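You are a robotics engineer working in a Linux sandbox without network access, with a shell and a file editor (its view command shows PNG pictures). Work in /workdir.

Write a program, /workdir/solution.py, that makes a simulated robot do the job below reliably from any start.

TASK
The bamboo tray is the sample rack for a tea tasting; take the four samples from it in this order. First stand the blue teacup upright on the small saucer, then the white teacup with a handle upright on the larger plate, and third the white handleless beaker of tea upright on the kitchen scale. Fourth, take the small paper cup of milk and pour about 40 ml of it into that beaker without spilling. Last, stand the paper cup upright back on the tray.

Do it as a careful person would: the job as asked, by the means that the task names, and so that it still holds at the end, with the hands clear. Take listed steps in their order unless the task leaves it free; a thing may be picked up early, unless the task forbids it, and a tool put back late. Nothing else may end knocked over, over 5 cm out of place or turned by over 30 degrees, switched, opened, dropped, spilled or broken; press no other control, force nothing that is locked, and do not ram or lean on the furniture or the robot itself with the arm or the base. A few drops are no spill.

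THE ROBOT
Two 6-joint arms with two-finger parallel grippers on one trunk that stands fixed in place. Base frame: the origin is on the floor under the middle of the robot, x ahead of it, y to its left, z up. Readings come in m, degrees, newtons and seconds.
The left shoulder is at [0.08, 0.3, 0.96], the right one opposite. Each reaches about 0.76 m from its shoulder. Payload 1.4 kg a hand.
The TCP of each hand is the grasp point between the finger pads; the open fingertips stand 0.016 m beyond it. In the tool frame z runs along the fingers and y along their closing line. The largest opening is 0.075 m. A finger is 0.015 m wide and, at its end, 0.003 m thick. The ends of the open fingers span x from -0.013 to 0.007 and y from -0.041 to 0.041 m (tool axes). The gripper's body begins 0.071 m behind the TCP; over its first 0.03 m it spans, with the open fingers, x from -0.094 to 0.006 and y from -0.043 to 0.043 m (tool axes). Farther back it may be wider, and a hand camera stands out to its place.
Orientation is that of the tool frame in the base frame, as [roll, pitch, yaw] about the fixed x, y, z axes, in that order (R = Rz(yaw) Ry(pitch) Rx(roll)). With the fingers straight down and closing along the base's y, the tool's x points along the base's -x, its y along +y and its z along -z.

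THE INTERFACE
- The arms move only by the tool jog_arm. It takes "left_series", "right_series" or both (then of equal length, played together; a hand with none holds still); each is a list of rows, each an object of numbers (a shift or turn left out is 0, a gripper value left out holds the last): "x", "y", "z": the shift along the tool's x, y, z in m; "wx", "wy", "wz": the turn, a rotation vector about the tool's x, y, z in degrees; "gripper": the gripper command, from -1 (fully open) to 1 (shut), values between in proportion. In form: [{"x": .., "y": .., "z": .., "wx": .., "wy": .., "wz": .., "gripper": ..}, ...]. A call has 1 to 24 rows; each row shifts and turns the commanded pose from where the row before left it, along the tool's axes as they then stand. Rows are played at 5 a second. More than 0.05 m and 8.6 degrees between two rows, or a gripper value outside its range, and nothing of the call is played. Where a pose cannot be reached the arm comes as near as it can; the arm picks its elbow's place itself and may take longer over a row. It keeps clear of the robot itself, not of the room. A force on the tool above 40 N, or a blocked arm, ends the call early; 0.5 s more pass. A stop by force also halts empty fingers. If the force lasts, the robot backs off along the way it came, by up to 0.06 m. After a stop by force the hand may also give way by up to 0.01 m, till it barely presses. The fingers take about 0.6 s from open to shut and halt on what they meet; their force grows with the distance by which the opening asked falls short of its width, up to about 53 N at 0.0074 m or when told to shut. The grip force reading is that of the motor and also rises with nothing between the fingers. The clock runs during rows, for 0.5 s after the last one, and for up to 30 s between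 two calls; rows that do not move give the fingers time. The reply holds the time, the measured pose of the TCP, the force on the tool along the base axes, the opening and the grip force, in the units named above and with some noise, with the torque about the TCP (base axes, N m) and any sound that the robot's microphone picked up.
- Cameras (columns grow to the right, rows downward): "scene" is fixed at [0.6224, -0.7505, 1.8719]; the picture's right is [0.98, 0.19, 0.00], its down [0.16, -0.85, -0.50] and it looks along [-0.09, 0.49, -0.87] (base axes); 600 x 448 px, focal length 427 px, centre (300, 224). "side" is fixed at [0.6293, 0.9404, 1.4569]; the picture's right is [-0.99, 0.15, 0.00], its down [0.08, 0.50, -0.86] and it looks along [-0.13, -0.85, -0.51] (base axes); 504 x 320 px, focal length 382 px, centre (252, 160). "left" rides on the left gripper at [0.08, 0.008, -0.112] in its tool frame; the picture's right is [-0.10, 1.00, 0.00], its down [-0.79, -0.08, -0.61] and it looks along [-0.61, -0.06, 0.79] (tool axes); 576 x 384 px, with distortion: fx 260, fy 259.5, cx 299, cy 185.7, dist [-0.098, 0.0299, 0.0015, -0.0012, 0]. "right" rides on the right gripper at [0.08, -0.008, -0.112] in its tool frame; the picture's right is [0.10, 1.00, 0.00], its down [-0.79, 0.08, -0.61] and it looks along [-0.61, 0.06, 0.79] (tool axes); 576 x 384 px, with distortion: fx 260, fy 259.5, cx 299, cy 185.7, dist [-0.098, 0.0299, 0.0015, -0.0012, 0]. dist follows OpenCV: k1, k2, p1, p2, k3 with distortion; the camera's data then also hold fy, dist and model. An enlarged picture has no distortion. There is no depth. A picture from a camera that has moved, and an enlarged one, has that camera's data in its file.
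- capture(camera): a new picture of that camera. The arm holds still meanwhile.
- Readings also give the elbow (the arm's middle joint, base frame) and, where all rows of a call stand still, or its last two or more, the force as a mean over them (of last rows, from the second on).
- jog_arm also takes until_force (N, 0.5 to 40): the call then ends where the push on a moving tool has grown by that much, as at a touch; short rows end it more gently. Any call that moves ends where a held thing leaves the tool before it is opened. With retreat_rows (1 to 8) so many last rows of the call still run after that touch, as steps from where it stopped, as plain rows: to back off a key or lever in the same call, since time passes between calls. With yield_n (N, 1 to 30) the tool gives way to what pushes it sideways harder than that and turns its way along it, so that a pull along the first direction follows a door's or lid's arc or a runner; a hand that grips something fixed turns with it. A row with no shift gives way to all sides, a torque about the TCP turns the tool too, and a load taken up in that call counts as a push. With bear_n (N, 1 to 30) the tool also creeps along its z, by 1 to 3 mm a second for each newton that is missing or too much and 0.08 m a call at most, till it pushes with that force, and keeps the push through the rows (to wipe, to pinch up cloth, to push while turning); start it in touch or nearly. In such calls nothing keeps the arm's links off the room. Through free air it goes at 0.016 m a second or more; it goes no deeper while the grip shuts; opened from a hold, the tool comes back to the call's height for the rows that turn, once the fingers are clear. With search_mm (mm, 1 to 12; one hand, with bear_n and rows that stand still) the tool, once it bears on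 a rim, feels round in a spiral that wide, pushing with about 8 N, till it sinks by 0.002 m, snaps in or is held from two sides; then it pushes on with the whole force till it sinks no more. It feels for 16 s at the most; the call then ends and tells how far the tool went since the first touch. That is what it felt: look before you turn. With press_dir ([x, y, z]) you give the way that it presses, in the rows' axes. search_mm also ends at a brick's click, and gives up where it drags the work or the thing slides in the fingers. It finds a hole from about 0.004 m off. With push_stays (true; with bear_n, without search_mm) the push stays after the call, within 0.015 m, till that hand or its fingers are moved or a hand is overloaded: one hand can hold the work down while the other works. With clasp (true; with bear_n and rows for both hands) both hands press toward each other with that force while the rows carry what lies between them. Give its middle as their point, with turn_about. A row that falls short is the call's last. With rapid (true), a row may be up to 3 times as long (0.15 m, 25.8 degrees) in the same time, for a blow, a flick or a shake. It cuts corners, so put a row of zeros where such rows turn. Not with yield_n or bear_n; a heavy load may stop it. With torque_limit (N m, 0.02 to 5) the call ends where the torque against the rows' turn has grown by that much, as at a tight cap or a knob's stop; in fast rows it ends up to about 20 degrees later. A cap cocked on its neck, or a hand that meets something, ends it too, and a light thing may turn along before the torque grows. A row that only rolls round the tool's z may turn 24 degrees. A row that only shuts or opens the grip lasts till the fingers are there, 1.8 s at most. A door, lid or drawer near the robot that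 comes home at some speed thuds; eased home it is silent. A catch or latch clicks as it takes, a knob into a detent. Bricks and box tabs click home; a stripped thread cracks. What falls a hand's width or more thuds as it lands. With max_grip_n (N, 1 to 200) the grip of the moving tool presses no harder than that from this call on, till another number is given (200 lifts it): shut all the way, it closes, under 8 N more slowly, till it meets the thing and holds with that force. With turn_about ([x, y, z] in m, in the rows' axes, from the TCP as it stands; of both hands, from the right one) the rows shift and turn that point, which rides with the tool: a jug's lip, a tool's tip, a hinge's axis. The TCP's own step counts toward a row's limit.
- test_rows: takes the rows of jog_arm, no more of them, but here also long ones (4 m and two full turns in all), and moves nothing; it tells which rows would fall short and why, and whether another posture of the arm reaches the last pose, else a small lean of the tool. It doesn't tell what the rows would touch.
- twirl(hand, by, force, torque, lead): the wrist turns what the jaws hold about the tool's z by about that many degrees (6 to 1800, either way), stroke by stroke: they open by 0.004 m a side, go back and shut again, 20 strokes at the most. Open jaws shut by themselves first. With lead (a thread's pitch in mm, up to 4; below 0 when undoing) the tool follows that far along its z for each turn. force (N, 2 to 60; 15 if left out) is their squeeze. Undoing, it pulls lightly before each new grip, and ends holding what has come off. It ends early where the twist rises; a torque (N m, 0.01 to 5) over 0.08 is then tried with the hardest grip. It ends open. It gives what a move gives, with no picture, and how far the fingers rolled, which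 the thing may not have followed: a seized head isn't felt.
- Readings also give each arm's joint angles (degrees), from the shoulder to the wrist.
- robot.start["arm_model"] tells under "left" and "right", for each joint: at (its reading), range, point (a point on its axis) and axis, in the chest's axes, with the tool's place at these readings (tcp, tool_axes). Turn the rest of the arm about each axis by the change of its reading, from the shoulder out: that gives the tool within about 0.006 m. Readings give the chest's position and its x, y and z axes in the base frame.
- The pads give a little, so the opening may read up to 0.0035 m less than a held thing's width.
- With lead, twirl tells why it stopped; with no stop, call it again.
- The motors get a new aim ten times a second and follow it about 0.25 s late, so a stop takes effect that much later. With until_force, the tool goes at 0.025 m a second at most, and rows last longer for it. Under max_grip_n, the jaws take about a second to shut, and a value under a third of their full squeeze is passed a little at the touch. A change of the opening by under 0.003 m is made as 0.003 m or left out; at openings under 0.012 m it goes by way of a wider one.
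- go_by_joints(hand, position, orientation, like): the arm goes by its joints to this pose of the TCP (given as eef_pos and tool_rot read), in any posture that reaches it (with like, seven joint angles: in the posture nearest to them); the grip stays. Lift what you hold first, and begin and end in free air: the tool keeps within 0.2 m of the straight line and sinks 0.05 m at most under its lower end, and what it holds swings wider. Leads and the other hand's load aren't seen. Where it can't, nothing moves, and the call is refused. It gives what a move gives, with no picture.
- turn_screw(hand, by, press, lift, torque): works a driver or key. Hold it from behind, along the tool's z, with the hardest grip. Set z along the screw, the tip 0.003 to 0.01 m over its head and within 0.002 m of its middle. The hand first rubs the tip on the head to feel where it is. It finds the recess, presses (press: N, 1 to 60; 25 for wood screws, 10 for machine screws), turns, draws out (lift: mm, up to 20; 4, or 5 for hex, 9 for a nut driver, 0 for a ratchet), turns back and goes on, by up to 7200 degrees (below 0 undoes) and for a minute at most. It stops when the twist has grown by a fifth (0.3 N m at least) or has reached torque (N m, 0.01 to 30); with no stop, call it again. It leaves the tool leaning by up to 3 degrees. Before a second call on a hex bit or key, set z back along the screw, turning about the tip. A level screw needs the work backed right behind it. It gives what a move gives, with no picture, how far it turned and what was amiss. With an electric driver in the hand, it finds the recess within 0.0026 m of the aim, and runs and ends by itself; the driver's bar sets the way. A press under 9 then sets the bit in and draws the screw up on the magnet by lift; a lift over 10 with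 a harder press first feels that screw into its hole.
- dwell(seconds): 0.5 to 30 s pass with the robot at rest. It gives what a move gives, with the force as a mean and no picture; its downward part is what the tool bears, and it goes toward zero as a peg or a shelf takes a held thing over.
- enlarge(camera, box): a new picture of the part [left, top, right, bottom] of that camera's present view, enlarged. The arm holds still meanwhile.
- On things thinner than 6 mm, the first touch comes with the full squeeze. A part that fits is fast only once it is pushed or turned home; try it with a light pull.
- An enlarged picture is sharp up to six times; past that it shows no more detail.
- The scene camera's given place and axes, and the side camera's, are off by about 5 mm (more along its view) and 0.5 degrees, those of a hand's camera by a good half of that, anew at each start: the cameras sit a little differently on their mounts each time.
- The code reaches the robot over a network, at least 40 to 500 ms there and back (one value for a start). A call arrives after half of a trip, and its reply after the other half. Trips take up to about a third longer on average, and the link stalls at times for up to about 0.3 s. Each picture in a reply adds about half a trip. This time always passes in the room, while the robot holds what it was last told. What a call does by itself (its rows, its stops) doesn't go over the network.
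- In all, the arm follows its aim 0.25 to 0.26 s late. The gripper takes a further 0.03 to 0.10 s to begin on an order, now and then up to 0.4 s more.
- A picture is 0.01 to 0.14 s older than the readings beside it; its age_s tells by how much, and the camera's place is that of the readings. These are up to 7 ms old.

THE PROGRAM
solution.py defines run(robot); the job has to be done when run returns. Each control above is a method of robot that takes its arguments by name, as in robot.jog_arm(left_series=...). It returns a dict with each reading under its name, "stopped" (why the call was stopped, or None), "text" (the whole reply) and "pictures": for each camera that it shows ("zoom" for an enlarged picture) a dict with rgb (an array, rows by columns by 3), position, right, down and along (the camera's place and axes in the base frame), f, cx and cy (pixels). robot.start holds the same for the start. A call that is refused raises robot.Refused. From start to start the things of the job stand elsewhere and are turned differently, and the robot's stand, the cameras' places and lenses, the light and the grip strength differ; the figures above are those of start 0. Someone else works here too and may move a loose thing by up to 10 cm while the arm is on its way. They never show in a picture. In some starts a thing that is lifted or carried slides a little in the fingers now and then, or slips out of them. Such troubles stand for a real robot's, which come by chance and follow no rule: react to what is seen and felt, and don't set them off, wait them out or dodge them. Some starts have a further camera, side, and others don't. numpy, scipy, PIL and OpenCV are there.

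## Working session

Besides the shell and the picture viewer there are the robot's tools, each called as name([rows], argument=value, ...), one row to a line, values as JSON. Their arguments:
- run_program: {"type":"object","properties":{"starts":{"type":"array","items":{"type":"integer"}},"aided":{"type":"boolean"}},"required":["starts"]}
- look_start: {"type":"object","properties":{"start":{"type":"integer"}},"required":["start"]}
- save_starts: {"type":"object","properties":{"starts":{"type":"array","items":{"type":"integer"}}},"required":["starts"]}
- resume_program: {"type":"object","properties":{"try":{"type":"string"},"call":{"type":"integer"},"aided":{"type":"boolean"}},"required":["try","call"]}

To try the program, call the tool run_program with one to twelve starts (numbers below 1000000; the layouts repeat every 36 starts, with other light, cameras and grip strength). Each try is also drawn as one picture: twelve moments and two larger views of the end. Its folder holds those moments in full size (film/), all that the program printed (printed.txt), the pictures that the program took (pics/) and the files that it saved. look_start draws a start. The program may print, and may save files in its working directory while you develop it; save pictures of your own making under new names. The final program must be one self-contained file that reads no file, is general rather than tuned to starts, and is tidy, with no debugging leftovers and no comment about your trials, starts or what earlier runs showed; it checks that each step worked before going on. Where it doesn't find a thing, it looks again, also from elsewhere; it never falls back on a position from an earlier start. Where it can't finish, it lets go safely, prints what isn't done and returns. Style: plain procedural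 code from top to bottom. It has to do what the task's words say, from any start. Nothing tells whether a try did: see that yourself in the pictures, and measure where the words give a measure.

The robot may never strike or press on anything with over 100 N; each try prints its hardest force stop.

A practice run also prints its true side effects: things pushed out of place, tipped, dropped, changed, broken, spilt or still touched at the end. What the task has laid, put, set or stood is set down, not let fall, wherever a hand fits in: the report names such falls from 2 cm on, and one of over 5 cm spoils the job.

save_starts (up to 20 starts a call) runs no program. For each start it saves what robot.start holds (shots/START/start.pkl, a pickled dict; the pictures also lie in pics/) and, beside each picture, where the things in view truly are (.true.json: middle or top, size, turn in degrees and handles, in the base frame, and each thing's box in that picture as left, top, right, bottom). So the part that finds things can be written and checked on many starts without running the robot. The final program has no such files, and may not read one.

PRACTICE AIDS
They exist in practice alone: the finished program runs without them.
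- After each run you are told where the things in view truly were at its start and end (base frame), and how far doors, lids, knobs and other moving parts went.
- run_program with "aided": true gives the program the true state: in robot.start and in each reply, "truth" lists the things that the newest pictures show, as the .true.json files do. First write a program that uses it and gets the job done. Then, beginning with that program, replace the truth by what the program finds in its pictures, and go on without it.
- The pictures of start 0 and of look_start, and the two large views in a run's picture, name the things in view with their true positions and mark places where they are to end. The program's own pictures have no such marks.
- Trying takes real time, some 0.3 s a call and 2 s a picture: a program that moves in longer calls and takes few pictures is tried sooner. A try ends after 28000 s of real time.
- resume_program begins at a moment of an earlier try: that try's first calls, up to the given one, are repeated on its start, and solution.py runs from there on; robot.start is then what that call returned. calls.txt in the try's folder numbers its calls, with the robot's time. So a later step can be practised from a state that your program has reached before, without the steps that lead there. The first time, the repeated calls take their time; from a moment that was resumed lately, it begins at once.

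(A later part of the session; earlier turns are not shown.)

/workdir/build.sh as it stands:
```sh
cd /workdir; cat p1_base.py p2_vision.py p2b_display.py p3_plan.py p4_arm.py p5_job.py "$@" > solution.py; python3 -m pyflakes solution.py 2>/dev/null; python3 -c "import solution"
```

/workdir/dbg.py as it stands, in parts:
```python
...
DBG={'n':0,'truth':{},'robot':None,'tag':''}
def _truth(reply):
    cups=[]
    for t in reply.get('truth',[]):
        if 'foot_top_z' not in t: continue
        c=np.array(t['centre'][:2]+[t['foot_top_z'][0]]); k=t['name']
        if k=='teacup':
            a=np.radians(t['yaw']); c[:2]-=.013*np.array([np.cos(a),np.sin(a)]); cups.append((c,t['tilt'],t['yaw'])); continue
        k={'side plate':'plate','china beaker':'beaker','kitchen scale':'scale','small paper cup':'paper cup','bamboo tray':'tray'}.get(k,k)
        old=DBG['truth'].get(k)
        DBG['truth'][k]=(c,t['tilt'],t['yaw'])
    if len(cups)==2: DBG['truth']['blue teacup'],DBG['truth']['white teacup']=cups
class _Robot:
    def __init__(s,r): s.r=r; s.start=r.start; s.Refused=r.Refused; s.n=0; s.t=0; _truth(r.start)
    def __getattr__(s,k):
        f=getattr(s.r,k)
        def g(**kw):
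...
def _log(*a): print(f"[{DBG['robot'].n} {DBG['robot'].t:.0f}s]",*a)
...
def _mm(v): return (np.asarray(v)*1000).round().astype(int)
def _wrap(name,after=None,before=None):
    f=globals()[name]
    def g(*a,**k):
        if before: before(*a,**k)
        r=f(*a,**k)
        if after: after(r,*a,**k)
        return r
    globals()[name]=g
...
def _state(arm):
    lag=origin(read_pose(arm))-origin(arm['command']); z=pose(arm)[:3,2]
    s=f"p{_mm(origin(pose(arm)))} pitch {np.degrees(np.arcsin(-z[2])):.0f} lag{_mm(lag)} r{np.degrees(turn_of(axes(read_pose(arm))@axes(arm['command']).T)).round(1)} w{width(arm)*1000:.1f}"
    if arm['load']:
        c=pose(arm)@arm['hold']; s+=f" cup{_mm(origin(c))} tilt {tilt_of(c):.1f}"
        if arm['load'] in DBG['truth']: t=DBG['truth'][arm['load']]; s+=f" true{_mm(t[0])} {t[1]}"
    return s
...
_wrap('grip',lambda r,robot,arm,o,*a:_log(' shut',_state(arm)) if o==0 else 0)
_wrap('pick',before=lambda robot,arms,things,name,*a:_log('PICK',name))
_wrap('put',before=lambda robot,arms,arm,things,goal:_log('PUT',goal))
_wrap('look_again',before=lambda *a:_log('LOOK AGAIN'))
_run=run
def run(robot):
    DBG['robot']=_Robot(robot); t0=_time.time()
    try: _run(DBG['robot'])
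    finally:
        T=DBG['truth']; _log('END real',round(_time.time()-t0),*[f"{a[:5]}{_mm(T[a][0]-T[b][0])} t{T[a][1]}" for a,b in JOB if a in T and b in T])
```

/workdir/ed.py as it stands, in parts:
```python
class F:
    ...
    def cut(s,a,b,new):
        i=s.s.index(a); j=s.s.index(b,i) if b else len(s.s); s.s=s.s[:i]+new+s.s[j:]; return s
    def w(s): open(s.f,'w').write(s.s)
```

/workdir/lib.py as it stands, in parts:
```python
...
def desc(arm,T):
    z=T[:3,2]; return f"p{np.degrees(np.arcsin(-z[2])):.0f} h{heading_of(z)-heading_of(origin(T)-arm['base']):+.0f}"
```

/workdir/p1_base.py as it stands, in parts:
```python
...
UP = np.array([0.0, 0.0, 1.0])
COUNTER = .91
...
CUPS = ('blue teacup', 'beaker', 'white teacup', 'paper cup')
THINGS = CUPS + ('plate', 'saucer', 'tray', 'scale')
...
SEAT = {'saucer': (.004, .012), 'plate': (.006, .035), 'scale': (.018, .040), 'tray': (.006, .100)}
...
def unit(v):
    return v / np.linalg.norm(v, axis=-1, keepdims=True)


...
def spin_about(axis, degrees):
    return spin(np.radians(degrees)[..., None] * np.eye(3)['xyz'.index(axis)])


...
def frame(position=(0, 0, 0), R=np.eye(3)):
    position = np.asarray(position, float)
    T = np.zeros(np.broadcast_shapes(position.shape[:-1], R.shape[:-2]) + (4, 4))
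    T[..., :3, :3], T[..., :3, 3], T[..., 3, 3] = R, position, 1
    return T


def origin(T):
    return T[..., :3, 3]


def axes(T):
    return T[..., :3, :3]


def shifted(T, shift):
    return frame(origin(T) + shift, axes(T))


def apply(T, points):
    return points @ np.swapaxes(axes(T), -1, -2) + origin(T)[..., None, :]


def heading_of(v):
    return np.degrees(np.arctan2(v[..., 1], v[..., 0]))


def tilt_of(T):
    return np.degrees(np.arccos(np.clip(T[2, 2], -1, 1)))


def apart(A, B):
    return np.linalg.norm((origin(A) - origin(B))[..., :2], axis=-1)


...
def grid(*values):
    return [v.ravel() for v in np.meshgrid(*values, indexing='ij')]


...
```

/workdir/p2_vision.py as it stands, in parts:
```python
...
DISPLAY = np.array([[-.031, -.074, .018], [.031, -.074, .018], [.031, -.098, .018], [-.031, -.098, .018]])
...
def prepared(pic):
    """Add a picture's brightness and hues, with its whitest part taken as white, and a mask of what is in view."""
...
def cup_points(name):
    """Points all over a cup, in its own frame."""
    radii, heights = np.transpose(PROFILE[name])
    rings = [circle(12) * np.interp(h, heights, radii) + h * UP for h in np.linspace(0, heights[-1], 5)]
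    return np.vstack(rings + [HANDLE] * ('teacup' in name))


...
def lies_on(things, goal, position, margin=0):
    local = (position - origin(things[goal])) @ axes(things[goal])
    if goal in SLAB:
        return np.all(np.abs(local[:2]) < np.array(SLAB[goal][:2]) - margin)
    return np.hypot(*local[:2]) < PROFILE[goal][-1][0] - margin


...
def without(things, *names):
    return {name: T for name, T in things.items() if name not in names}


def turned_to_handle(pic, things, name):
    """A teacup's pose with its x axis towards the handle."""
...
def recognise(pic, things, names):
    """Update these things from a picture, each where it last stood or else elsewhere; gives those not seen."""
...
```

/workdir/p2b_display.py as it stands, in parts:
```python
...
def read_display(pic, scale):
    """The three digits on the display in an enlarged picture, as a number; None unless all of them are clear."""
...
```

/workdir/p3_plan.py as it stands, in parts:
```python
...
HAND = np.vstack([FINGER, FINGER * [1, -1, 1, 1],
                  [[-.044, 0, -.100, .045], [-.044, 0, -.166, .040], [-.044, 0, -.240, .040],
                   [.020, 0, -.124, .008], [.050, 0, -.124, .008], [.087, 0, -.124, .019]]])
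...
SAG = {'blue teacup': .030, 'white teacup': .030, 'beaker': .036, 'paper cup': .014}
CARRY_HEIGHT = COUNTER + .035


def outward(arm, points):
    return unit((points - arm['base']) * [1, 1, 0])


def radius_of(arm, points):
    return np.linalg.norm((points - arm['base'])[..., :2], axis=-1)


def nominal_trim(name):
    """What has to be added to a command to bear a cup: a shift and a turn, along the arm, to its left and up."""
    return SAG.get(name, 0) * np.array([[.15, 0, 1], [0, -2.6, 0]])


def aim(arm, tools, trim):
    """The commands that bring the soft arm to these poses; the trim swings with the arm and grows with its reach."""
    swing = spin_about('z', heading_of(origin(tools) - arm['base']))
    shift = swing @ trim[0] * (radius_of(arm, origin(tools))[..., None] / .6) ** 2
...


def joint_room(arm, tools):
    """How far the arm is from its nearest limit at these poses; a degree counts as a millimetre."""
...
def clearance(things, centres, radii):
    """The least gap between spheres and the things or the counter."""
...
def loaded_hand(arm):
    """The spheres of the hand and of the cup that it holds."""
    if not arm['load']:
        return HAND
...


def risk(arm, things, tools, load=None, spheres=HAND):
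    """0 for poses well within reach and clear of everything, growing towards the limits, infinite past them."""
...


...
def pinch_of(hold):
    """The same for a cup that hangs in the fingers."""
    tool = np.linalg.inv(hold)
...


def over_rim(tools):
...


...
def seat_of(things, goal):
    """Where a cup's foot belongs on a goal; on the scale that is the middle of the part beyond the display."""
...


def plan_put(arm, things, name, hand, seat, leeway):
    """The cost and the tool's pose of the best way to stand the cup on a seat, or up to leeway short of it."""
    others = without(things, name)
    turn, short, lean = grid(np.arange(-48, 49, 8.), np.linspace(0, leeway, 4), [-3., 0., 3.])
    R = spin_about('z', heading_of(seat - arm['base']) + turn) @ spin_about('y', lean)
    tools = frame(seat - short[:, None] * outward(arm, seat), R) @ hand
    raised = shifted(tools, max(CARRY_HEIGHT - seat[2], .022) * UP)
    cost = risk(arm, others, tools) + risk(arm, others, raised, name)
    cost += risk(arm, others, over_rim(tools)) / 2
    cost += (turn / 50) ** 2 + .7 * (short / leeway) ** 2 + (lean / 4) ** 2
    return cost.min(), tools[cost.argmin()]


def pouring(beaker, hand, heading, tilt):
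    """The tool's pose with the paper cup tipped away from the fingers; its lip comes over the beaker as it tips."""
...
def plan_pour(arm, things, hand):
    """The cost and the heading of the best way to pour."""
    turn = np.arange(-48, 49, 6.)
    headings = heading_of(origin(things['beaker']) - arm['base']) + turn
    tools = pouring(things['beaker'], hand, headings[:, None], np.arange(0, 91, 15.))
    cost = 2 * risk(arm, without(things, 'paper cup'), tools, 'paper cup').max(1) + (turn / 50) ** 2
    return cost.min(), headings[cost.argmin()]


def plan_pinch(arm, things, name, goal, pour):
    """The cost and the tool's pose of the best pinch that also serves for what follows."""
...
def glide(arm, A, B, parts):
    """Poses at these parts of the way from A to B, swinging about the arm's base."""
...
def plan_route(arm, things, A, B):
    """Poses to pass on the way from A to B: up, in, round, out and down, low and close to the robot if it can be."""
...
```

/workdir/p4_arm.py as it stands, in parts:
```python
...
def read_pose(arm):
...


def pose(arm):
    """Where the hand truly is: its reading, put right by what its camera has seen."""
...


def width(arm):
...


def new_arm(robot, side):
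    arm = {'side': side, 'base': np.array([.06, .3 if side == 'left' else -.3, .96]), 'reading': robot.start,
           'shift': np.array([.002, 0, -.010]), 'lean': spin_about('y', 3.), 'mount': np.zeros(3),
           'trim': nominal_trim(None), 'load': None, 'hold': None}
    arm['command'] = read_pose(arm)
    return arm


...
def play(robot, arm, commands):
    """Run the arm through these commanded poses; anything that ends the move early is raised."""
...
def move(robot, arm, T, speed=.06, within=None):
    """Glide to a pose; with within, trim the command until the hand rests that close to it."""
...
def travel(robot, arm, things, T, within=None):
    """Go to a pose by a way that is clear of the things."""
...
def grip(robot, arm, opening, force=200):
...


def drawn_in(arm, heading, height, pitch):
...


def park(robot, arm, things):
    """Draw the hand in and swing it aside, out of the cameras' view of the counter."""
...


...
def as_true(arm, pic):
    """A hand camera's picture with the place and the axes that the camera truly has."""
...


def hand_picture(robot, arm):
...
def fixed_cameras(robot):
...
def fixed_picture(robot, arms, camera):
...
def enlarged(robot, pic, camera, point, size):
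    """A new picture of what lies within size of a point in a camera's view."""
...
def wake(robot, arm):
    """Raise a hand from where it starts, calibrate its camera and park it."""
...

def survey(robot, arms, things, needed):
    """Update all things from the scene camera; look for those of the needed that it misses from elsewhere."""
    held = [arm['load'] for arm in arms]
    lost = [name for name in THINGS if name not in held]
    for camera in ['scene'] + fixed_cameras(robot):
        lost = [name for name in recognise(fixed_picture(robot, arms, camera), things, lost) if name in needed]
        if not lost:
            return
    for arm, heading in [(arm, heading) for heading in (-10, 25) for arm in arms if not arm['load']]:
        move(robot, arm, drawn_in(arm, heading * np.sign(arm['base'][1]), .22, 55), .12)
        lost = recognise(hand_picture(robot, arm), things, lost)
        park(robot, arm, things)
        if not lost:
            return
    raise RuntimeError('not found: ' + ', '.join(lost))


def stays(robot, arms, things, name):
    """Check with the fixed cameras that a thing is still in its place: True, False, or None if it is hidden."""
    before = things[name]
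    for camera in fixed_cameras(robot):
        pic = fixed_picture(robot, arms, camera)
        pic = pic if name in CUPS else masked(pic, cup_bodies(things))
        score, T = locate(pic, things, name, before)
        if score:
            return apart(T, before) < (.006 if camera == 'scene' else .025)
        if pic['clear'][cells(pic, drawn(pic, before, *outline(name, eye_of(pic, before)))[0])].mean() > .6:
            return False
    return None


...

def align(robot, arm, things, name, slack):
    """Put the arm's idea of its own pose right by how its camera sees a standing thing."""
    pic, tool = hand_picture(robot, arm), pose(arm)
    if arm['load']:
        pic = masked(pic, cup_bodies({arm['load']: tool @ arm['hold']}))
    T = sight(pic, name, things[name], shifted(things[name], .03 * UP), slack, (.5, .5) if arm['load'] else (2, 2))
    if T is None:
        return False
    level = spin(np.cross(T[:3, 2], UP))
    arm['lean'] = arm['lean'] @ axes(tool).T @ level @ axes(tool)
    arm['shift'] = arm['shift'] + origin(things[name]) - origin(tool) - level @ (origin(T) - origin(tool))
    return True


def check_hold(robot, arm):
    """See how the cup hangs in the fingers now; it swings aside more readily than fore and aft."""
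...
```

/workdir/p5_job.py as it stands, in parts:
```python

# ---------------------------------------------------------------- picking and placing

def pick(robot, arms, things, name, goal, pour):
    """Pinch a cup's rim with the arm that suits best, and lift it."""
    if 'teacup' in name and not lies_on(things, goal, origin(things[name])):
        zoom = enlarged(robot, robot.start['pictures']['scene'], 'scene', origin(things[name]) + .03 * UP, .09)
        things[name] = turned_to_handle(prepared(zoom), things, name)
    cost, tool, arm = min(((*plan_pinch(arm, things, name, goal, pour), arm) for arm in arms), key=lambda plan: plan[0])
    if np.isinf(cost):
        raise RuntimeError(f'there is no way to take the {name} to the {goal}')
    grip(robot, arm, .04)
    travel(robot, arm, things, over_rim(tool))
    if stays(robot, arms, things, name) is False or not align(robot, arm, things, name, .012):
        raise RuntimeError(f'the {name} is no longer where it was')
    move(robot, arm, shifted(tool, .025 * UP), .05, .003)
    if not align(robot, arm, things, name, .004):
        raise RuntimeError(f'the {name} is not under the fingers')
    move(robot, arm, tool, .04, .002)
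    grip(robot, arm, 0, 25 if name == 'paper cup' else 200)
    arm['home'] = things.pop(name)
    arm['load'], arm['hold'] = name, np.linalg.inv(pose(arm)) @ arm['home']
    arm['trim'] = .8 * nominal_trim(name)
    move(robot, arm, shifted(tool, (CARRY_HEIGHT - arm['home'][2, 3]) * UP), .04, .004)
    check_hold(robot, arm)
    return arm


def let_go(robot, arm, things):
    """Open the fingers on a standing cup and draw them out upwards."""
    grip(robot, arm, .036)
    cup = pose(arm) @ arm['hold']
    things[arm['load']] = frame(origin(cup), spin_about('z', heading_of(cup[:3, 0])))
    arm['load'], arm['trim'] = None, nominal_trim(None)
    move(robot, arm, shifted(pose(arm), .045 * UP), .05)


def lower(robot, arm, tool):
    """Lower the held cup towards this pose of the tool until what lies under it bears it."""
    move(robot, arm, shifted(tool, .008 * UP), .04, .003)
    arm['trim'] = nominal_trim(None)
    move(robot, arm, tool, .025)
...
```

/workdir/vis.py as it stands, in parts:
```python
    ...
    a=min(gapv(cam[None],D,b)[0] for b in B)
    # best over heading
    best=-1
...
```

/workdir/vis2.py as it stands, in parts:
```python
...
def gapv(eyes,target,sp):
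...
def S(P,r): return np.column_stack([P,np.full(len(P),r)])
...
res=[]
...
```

```bash
cd /workdir && cp -r p*.py old/ && python3 - <<'E'
from ed import F
f=F('p3_plan.py')
f.r("""    tools = frame(seat - short[:, None] * outward(arm, seat), R) @ hand
    raised""","""    feet = seat - short[:, None] * outward(arm, seat)
    tools = frame(feet, R) @ hand
    raised""")
f.r("""    cost += (turn / 50) ** 2 + .7 * (short / leeway) ** 2 + (lean / 4) ** 2
""","""    cost += (turn / 50) ** 2 + .7 * (short / leeway) ** 2 + (lean / 4) ** 2
    if name == 'beaker':
        cost += 60 * np.maximum(radius_of(arm, feet) - POURING_REACH, 0)
""")
f.r("CARRY_HEIGHT = COUNTER + .035\n","CARRY_HEIGHT = COUNTER + .035\nPOURING_REACH = .6\n")
f.r("""    cost = 2 * risk(arm, without(things, 'paper cup'), tools, 'paper cup').max(1) + (turn / 50) ** 2
    return cost.min(), headings[cost.argmin()]
""","""    cost = 6 * risk(arm, without(things, 'paper cup'), tools, 'paper cup').max(1) + (turn / 50) ** 2
    return cost.min(), headings[cost.argmin()]


def plan_lookouts(arm, things):
    \"\"\"A few poses, the best first, from which the hand's camera sees the scale's display beside the held cup.\"\"\"
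    display = apply(things['scale'], DISPLAY).mean(0)
    turn, rise, aside, above = grid(np.arange(-100, 101, 10.), [0, .03, .06, .09], [.25, .55], [.17, .32])
    tools = frame((CARRY_HEIGHT + rise)[:, None] * UP, spin_about('z', turn)) @ pinch_of(arm['hold'])
    eyes = origin(tools) + axes(tools) @ HAND[-1, :3]
    sights = np.column_stack([-above, -np.sign(arm['hold'][1, 3]) * aside, 1 + 0 * above])
    sights = unit(np.einsum('nij,nj->ni', axes(tools), sights))
    distance = (display[2] - eyes[:, 2]) / np.minimum(sights[:, 2], -.05)
    tools = shifted(tools, (display - distance[:, None] * sights - eyes) * [1, 1, 0])
    lines = display - np.linspace(.02, .2, 19)[:, None] * sights[:, None]
    cost = risk(arm, things, tools, arm['load'], loaded_hand(arm)) + 8 * rise - distance / sights[:, 2]
    cost += 10 * np.maximum(1 - clearance({'beaker': things['beaker']}, lines, 0) / .025, 0) ** 2
    lookouts = []
    while len(lookouts) < 3 and np.isfinite(cost.min()):
        lookouts.append(tools[cost.argmin()])
        cost[apart(tools, lookouts[-1]) < .06] = np.inf
    return lookouts
""")
f.w()
f=F('p4_arm.py')
f.r("""        arm['command'] = read_pose(arm)
        raise""","""        arm['command'] = aim(arm, pose(arm), arm['trim'] * (arm['load'] is not None and width(arm) > .002))
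        raise""")
f.cut("def survey(","def stays(",'''def survey(robot, arms, things, needed):
    """Update all things from the scene camera; look from elsewhere for the needed ones, and give those not found."""
    held = [arm['load'] for arm in arms]
    lost = [name for name in THINGS if name not in held]
    for camera in ['scene'] + fixed_cameras(robot):
        lost = [name for name in recognise(fixed_picture(robot, arms, camera), things, lost) if name in needed]
        if not lost:
            return lost
    for arm, heading in [(arm, heading) for heading in (-10, 25) for arm in arms if not arm['load']]:
        move(robot, arm, drawn_in(arm, heading * np.sign(arm['base'][1]), .22, 55), .12)
        lost = recognise(hand_picture(robot, arm), things, lost)
        park(robot, arm, things)
        if not lost:
            break
    return lost


''')
f.r("(.006 if camera == 'scene' else .025)","(.012 if camera == 'scene' else .028)")
f.r("def align(robot, arm, things, name, slack):","def align(robot, arm, things, name, slack, tilt=.5):")
f.r("(.5, .5) if arm['load'] else (2, 2))","(tilt, tilt))")
f.w()
open('p5_job.py','w').write('''

# ---------------------------------------------------------------- picking and placing

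def pick(robot, arms, things, name, goal, pour):
    """Pinch a cup's rim with the arm that suits best, and lift it."""
    if 'teacup' in name and not lies_on(things, goal, origin(things[name])):
        zoom = enlarged(robot, robot.start['pictures']['scene'], 'scene', origin(things[name]) + .03 * UP, .09)
        things[name] = turned_to_handle(prepared(zoom), things, name)
    cost, tool, arm = min(((*plan_pinch(arm, things, name, goal, pour), arm) for arm in arms), key=lambda plan: plan[0])
    if np.isinf(cost):
        raise RuntimeError(f'there is no way to take the {name} to the {goal}')
    grip(robot, arm, .04)
    travel(robot, arm, things, over_rim(tool))
    if stays(robot, arms, things, name) is False:
        raise RuntimeError(f'the {name} is no longer where it was')
    if not align(robot, arm, things, name, .012, .7 if name == 'paper cup' else 2):
        raise RuntimeError(f'the {name} is not in front of the hand')
    cost, tool = plan_pinch(arm, things, name, goal, pour)
    travel(robot, arm, things, over_rim(tool))
    move(robot, arm, shifted(tool, .025 * UP), .05, .003)
    if not align(robot, arm, things, name, .004):
        raise RuntimeError(f'the {name} is not under the fingers')
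    move(robot, arm, tool, .04, .002)
    grip(robot, arm, 0, 25 if name == 'paper cup' else 200)
    arm['home'] = things.pop(name)
    arm['load'], arm['hold'] = name, np.linalg.inv(pose(arm)) @ arm['home']
    arm['trim'] = .8 * nominal_trim(name)
    move(robot, arm, shifted(tool, (CARRY_HEIGHT - arm['home'][2, 3]) * UP), .04, .004)
    check_hold(robot, arm)
    return arm


def let_go(robot, arm, things):
    """Open the fingers on a standing cup and draw them out upwards."""
    grip(robot, arm, .036)
    cup = pose(arm) @ arm['hold']
    things[arm['load']] = frame(origin(cup), spin_about('z', heading_of(cup[:3, 0])))
    arm['load'], arm['trim'] = None, nominal_trim(None)
    move(robot, arm, over_rim(pose(arm)) if joint_room(arm, arm['command']) < .04 else shifted(pose(arm), .045 * UP), .05)


def lower(robot, arm, tool):
    """Lower the held cup towards this pose of the tool until what lies under it bears it."""
    move(robot, arm, shifted(tool, .008 * UP), .04, .003)
    arm['trim'] = nominal_trim(None)
    move(robot, arm, tool, .025)
    for _ in range(12):
        before = origin(pose(arm))
        step = np.append(.6 * (origin(tool) - before)[:2].clip(-.003, .003), -.005)
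        play(robot, arm, shifted(arm['command'], step)[None])
        here, press = origin(pose(arm)), read_pose(arm)[2, 3] - arm['command'][2, 3]
        if before[2] - here[2] < .001 and press > (.008 if here[2] < tool[2, 3] + .006 else .018):
            play(robot, arm, shifted(arm['command'], (press - .003) * UP)[None])
            return
        if here[2] < tool[2, 3] - .02:
            break
    raise RuntimeError(f"nothing bears the {arm['load']}")


def over_seat(robot, arm, things, seat, leeway):
    """Carry the held cup to just above a seat; gives the tool's pose for standing it there."""
    cost, tool = plan_put(arm, things, arm['load'], pinch_of(arm['hold']), seat, leeway)
    if np.isinf(cost):
        raise RuntimeError(f"the {arm['load']}'s place is out of reach")
    travel(robot, arm, things, shifted(tool, max(CARRY_HEIGHT - seat[2], .022) * UP), .005)
    return tool


def set_down(robot, arm, things, tool, goal=None):
    """Stand the held cup where this pose of the tool would put it, however it has slid in the fingers."""
    foot = origin(tool @ arm['hold'])
    check_hold(robot, arm)
    if goal == 'saucer':
        align(robot, arm, things, goal, .008)
    lower(robot, arm, shifted(tool, foot - origin(tool @ arm['hold'])))
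    let_go(robot, arm, things)


def look_again(robot, arms, arm, things, needed):
    """Draw back with the held cup, out of the way of the cameras, and survey the counter."""
    turn, radius = grid(np.arange(-40, 41, 8.), [.30, .34, .38, .42])
    R = spin_about('z', heading_of(origin(pose(arm)) - arm['base']) + turn)
    feet = (arm['base'] + R[:, :, 0] * radius[:, None]) * [1, 1, 0] + (CARRY_HEIGHT + .005) * UP
    tools = frame(feet, R) @ pinch_of(arm['hold'])
    cost = risk(arm, things, tools, arm['load'], loaded_hand(arm))
    cost += np.maximum(.40 - feet[:, 0], 0) * 30 + np.maximum(.2 - apart(frame(feet), things[needed[0]]), 0) * 20
    travel(robot, arm, things, tools[np.argmin(cost + (turn / 60) ** 2)])
    for name in survey(robot, arms, things, needed):
        raise RuntimeError(f'the {name} is not to be seen')


def put(robot, arms, arm, things, goal):
    """Stand the held cup on its goal, which is checked again from just above."""
    for looks in range(4):
        tool = over_seat(robot, arm, things, seat_of(things, goal), .7 * SEAT[goal][1])
        there = stays(robot, arms, things, goal)
        if there or (there is None and looks):
            return set_down(robot, arm, things, tool, goal)
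        look_again(robot, arms, arm, things, [goal])
    raise RuntimeError(f"the {goal} doesn't stay in its place")


def clear_away(robot, arm, things):
    """Leave an arm empty and parked, whatever it was doing; a cup that it still holds goes back where it stood."""
    if arm['load'] and width(arm) > .002:
        set_down(robot, arm, things, over_seat(robot, arm, things, origin(arm['home']), .005))
    elif arm['load']:
        let_go(robot, arm, things)
    for _ in range(3):
        if clearance(things, apply(pose(arm), HAND[:, :3]), HAND[:, 3]) < .008:
            move(robot, arm, glide(arm, pose(arm), over_rim(pose(arm)), [.5])[0], .05)
    park(robot, arm, things)


# ---------------------------------------------------------------- pouring

MILK = 41  # grams in 40 ml
READY_TILT = 36.


def milk_kept(tilt):
    """Millilitres that the paper cup holds at this tilt."""
    height, across = grid(np.linspace(.0045, .096, 92), np.linspace(-1, 1, 81))
    radius = np.interp(height, [0, .0965], [.026, .037])
    wet = (height - .0965) * np.cos(np.radians(tilt)) < (radius * across - .037) * np.sin(np.radians(tilt))
    return (2 * radius ** 2 * np.sqrt(1 - across ** 2) * wet).sum() * .025 * 1e3


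def next_tilt(tilt, amount):
    """The tilt at which the paper cup holds so many millilitres less than at this one."""
    tilts = np.arange(90, 29, -2)
    kept = [milk_kept(tilt) for tilt in tilts]
    return np.interp(np.interp(tilt, tilts[::-1], kept[::-1]) - amount, kept, tilts)


def poured(milk):
    return milk['weights'][-1] - milk['weights'][0] if milk['weights'] else 0


def enough(milk):
    return poured(milk) >= MILK - 2


def glance(robot, arm, scale, camera):
    """What the display reads through this camera, or None."""
    display = apply(scale, DISPLAY).mean(0)
    if camera != arm['side']:
        return read_display(enlarged(robot, robot.start['pictures'][camera], camera, display, .09), scale)
    return read_display(as_true(arm, enlarged(robot, hand_picture(robot, arm), camera, display, .07)), scale)


def weigh(robot, arm, scale, milk, cameras):
    """Note the scale's reading once it is steady, from the first of these cameras that shows a likely one."""
    for camera in sorted(cameras, key=lambda camera: camera != milk['camera']):
        last = milk['weights'][-1] if milk['weights'] else None
        for _ in range(6):
            grams = glance(robot, arm, scale, camera)
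            if grams is None or (last is not None and not -10 < grams - last < 60):
                break
            if grams == last:
                milk['weights'].append(grams)
                milk['camera'] = camera
                return True
            last = grams
            robot.dwell(seconds=1)
    return False


def weigh_from_anywhere(robot, arms, arm, things, milk):
    """Read the scale; if the fixed cameras don't show its display, bring the hand's camera to it."""
    if weigh(robot, arm, things['scale'], milk, fixed_cameras(robot)):
        return
    for _ in range(2):
        for lookout in plan_lookouts(arm, things):
            travel(robot, arm, things, lookout, .006)
            if weigh(robot, arm, things['scale'], milk, fixed_cameras(robot) + [arm['side']]):
                return
        look_again(robot, arms, arm, things, ['beaker', 'scale'])
    raise RuntimeError("the scale's display can't be read")


def beside_beaker(robot, arms, arm, things):
    """Carry the paper cup to the beaker, which is checked again from there; gives the heading for pouring."""
    for looks in range(4):
        cost, heading = plan_pour(arm, things, pinch_of(arm['hold']))
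        if np.isinf(cost) or not stands_on(things, 'beaker', 'scale'):
            break
        travel(robot, arm, things, pouring(things['beaker'], pinch_of(arm['hold']), heading, 0.), .004)
        there = stays(robot, arms, things, 'beaker')
        if there or (there is None and looks):
            return heading
        look_again(robot, arms, arm, things, ['beaker', 'scale'])
    raise RuntimeError('the beaker is not ready for the milk')


def tip(robot, arm, beaker, heading, tilt, within=None):
    """Tip the paper cup about its lip, from the tilt that it has to this one."""
    start = tilt_of(pose(arm) @ arm['hold'])
    tilts = np.linspace(start, tilt, int(abs(tilt - start) / 18) + 2)
    for tilt in tilts[1:]:
        move(robot, arm, pouring(beaker, pinch_of(arm['hold']), heading, tilt), .04, within if tilt == tilts[-1] else None)


def pour_milk(robot, arms, arm, things, milk):
    """Tip the paper cup by steps, each too small to pour all that is missing, until the scale shows enough."""
    tilt = max(milk['tilt'] - 8, READY_TILT)
    for _ in range(20):
        weigh_from_anywhere(robot, arms, arm, things, milk)
        if enough(milk) or tilt >= 90:
            return
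        heading = beside_beaker(robot, arms, arm, things)
        try:
            tip(robot, arm, things['beaker'], heading, READY_TILT, .003)
            check_hold(robot, arm)
            align(robot, arm, things, 'beaker', .006)
            tip(robot, arm, things['beaker'], heading, READY_TILT, .003)
            while not enough(milk) and tilt < 90:
                tilt = milk['tilt'] = next_tilt(tilt, .6 * (MILK - poured(milk)))
                tip(robot, arm, things['beaker'], heading, tilt)
                robot.dwell(seconds=1.5)
                if not weigh(robot, arm, things['scale'], milk, fixed_cameras(robot)):
                    break
        finally:
            if width(arm) > .002:
                tip(robot, arm, things['beaker'], heading, 0.)


# ---------------------------------------------------------------- the job

JOB = (('blue teacup', 'saucer'), ('white teacup', 'plate'), ('beaker', 'scale'), ('paper cup', 'tray'))


def stands_on(things, name, goal):
    return (name in things and goal in things
            and apart(things[name], frame(seat_of(things, goal))) < SEAT[goal][1] + .006)


def run(robot):
    arms = [new_arm(robot, side) for side in ('left', 'right')]
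    things, milk, undone = {}, {'weights': [], 'tilt': 0, 'camera': None}, JOB
    for turn in range(13):
        try:
            for arm in arms:
                if turn:
                    clear_away(robot, arm, things)
                else:
                    wake(robot, arm)
            lost = survey(robot, arms, things, CUPS + tuple(goal for _, goal in undone))
            undone = [(name, goal) for name, goal in JOB
                      if not stands_on(things, name, goal) or (name == 'paper cup' and not enough(milk))]
            if not undone or turn > 10:
                break
            name, goal = undone[0]
            if name in lost or goal in lost:
                raise RuntimeError('not to be seen: ' + ', '.join(lost))
            pour = name == 'paper cup' and not enough(milk)
            arm = pick(robot, arms, things, name, goal, pour)
            if pour:
                pour_milk(robot, arms, arm, things, milk)
            put(robot, arms, arm, things, goal)
        except (RuntimeError, robot.Refused) as trouble:
            print(f'Interrupted: {trouble}.')
    print(f'The scale gained {poured(milk)} g of milk.')
    for name, goal in undone:
        if not stands_on(things, name, goal):
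            print(f'Not done: the {name} is not in its place on the {goal}.')
    if not enough(milk):
        print('Not done: the beaker has less than 40 ml of milk.')
''')
f=F('dbg.py')
f.r("        DBG['truth'][k]=(c,t['tilt'],t['yaw'])\n","        DBG['truth'][k]=(c,t['tilt'],t['yaw'],np.array(t['centre']))\n        if old is not None and k!=DBG.get('held') and np.linalg.norm(old[0]-c)>.008: _log('  TRUTH MOVED',k,_mm(c-old[0]))\n")
f.r("    if len(cups)==2: DBG['truth']['blue teacup'],DBG['truth']['white teacup']=cups\n","""    if len(cups)==2:
        for k,c in zip(('blue teacup','white teacup'),cups):
            old=DBG['truth'].get(k); DBG['truth'][k]=c
            if old is not None and k!=DBG.get('held') and np.linalg.norm(old[0]-c[0])>.008: _log('  TRUTH MOVED',k,_mm(c[0]-old[0]))
""")
f.r("_wrap('pick',before=lambda robot,arms,things,name,*a:_log('PICK',name))","""_wrap('pick',before=lambda robot,arms,things,name,*a:_log('PICK',name))
_wrap('grip',lambda r,robot,arm,o,*a:DBG.update(held=DBG.get('target')) if o==0 else 0)
_wrap('pick',before=lambda robot,arms,things,name,*a:DBG.update(target=name,held=None))
_wrap('glance',lambda r,robot,arm,scale,camera:_log('  glance',camera,r))
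def _tip(r,robot,arm,beaker,heading,tilt,*a):
    c=pose(arm)@arm['hold']; a=c[:3,2]; d=unit(a*(a@UP)-UP) if tilt>5 else 0*a; lip=origin(c)+.0965*a+.039*d; s=''
    if 'paper cup' in DBG['truth']: s=f"true lip{_mm(lip+DBG['truth']['paper cup'][3]-origin(c)-.048*a-DBG['truth']['beaker'][0]-.0775*UP)} {DBG['truth']['paper cup'][1]}"
    _log(f' tip {tilt:.1f} is {tilt_of(c):.1f} w{width(arm)*1000:.1f} room {joint_room(arm,arm["command"])*1000:.0f} lip{_mm(lip-origin(beaker)-.0775*UP)}',s)
_wrap('tip',_tip)
_wrap('plan_lookouts',lambda r,*a:_log('LOOKOUTS',len(r)))""")
f.r("""s=f"p{_mm(origin(pose(arm)))} pitch""","""s=f"{arm['side'][0]} room {joint_room(arm,arm['command'])*1000:.0f} p{_mm(origin(pose(arm)))} pitch""")
f.w()
E
python3 - <<'E'
from ed import F
F('p5_job.py').r("""    move(robot, arm, over_rim(pose(arm)) if joint_room(arm, arm['command']) < .04 else shifted(pose(arm), .045 * UP), .05)
""","""    move(robot, arm, shifted(pose(arm), .045 * UP), .05)
""").w()
E
sh build.sh dbg.py; python3 - <<'E'
s=open('/workdir/vis.py').read()
i=s.index("    # best over heading"); 
s=s[:i]+'''
    L['load']='paper cup'; L['hold']=np.linalg.inv(hand); L['trim']=nominal_trim('paper cup'); oth=without(th,'paper cup')
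    t0=time.time(); lk=plan_lookouts(L,oth); t0=time.time()-t0
    if not lk: print(s,'none',round(heading_of(th['scale'][:3,0])),desc(L,tool)); continue
    T=np.array(lk); eye=origin(T)+axes(T)@[.08,0,-.112]
    d=np.linalg.norm(eye-D,axis=1); sinel=(eye-D)[:,2]/d
    g=gapv(eye,D,S(apply(th['beaker'],cup_points('beaker')),.012)); good=(g>.003)&(1.1/d*sinel>.6)
    route=plan_route(L,oth,pouring(th['beaker'],hand,hd,0.),T[0])
    res.append((a>0,good[0],good.any(),route is not None,t0))
    if not good[0] or route is None: print(s,'yaw',round(heading_of(th['scale'][:3,0])),a>0,desc(L,tool),g,1.1/d*sinel,route is not None)
r=np.array(res); print(r.mean(0))
'''
open('/workdir/vis2.py','w').write(s)
E
python3 vis2.py
```

```text
13 yaw -89 True p20 h+4 [0.052 0.052 0.052] [0.51  0.499 0.518] True
inf 1
inf 1
1 yaw -140 True p20 h+4 [0.052 0.052 0.052] [0.487 0.493 0.489] True
0 yaw 95 False p42 h+4 [-0.    -0.001  0.001] [0.988 0.821 1.266] True
1 yaw 12 False p20 h+4 [0.022 0.044 0.052] [0.529 0.532 0.533] True
inf 1
inf 1
[0.664 0.973 0.973 1.    0.013]
```

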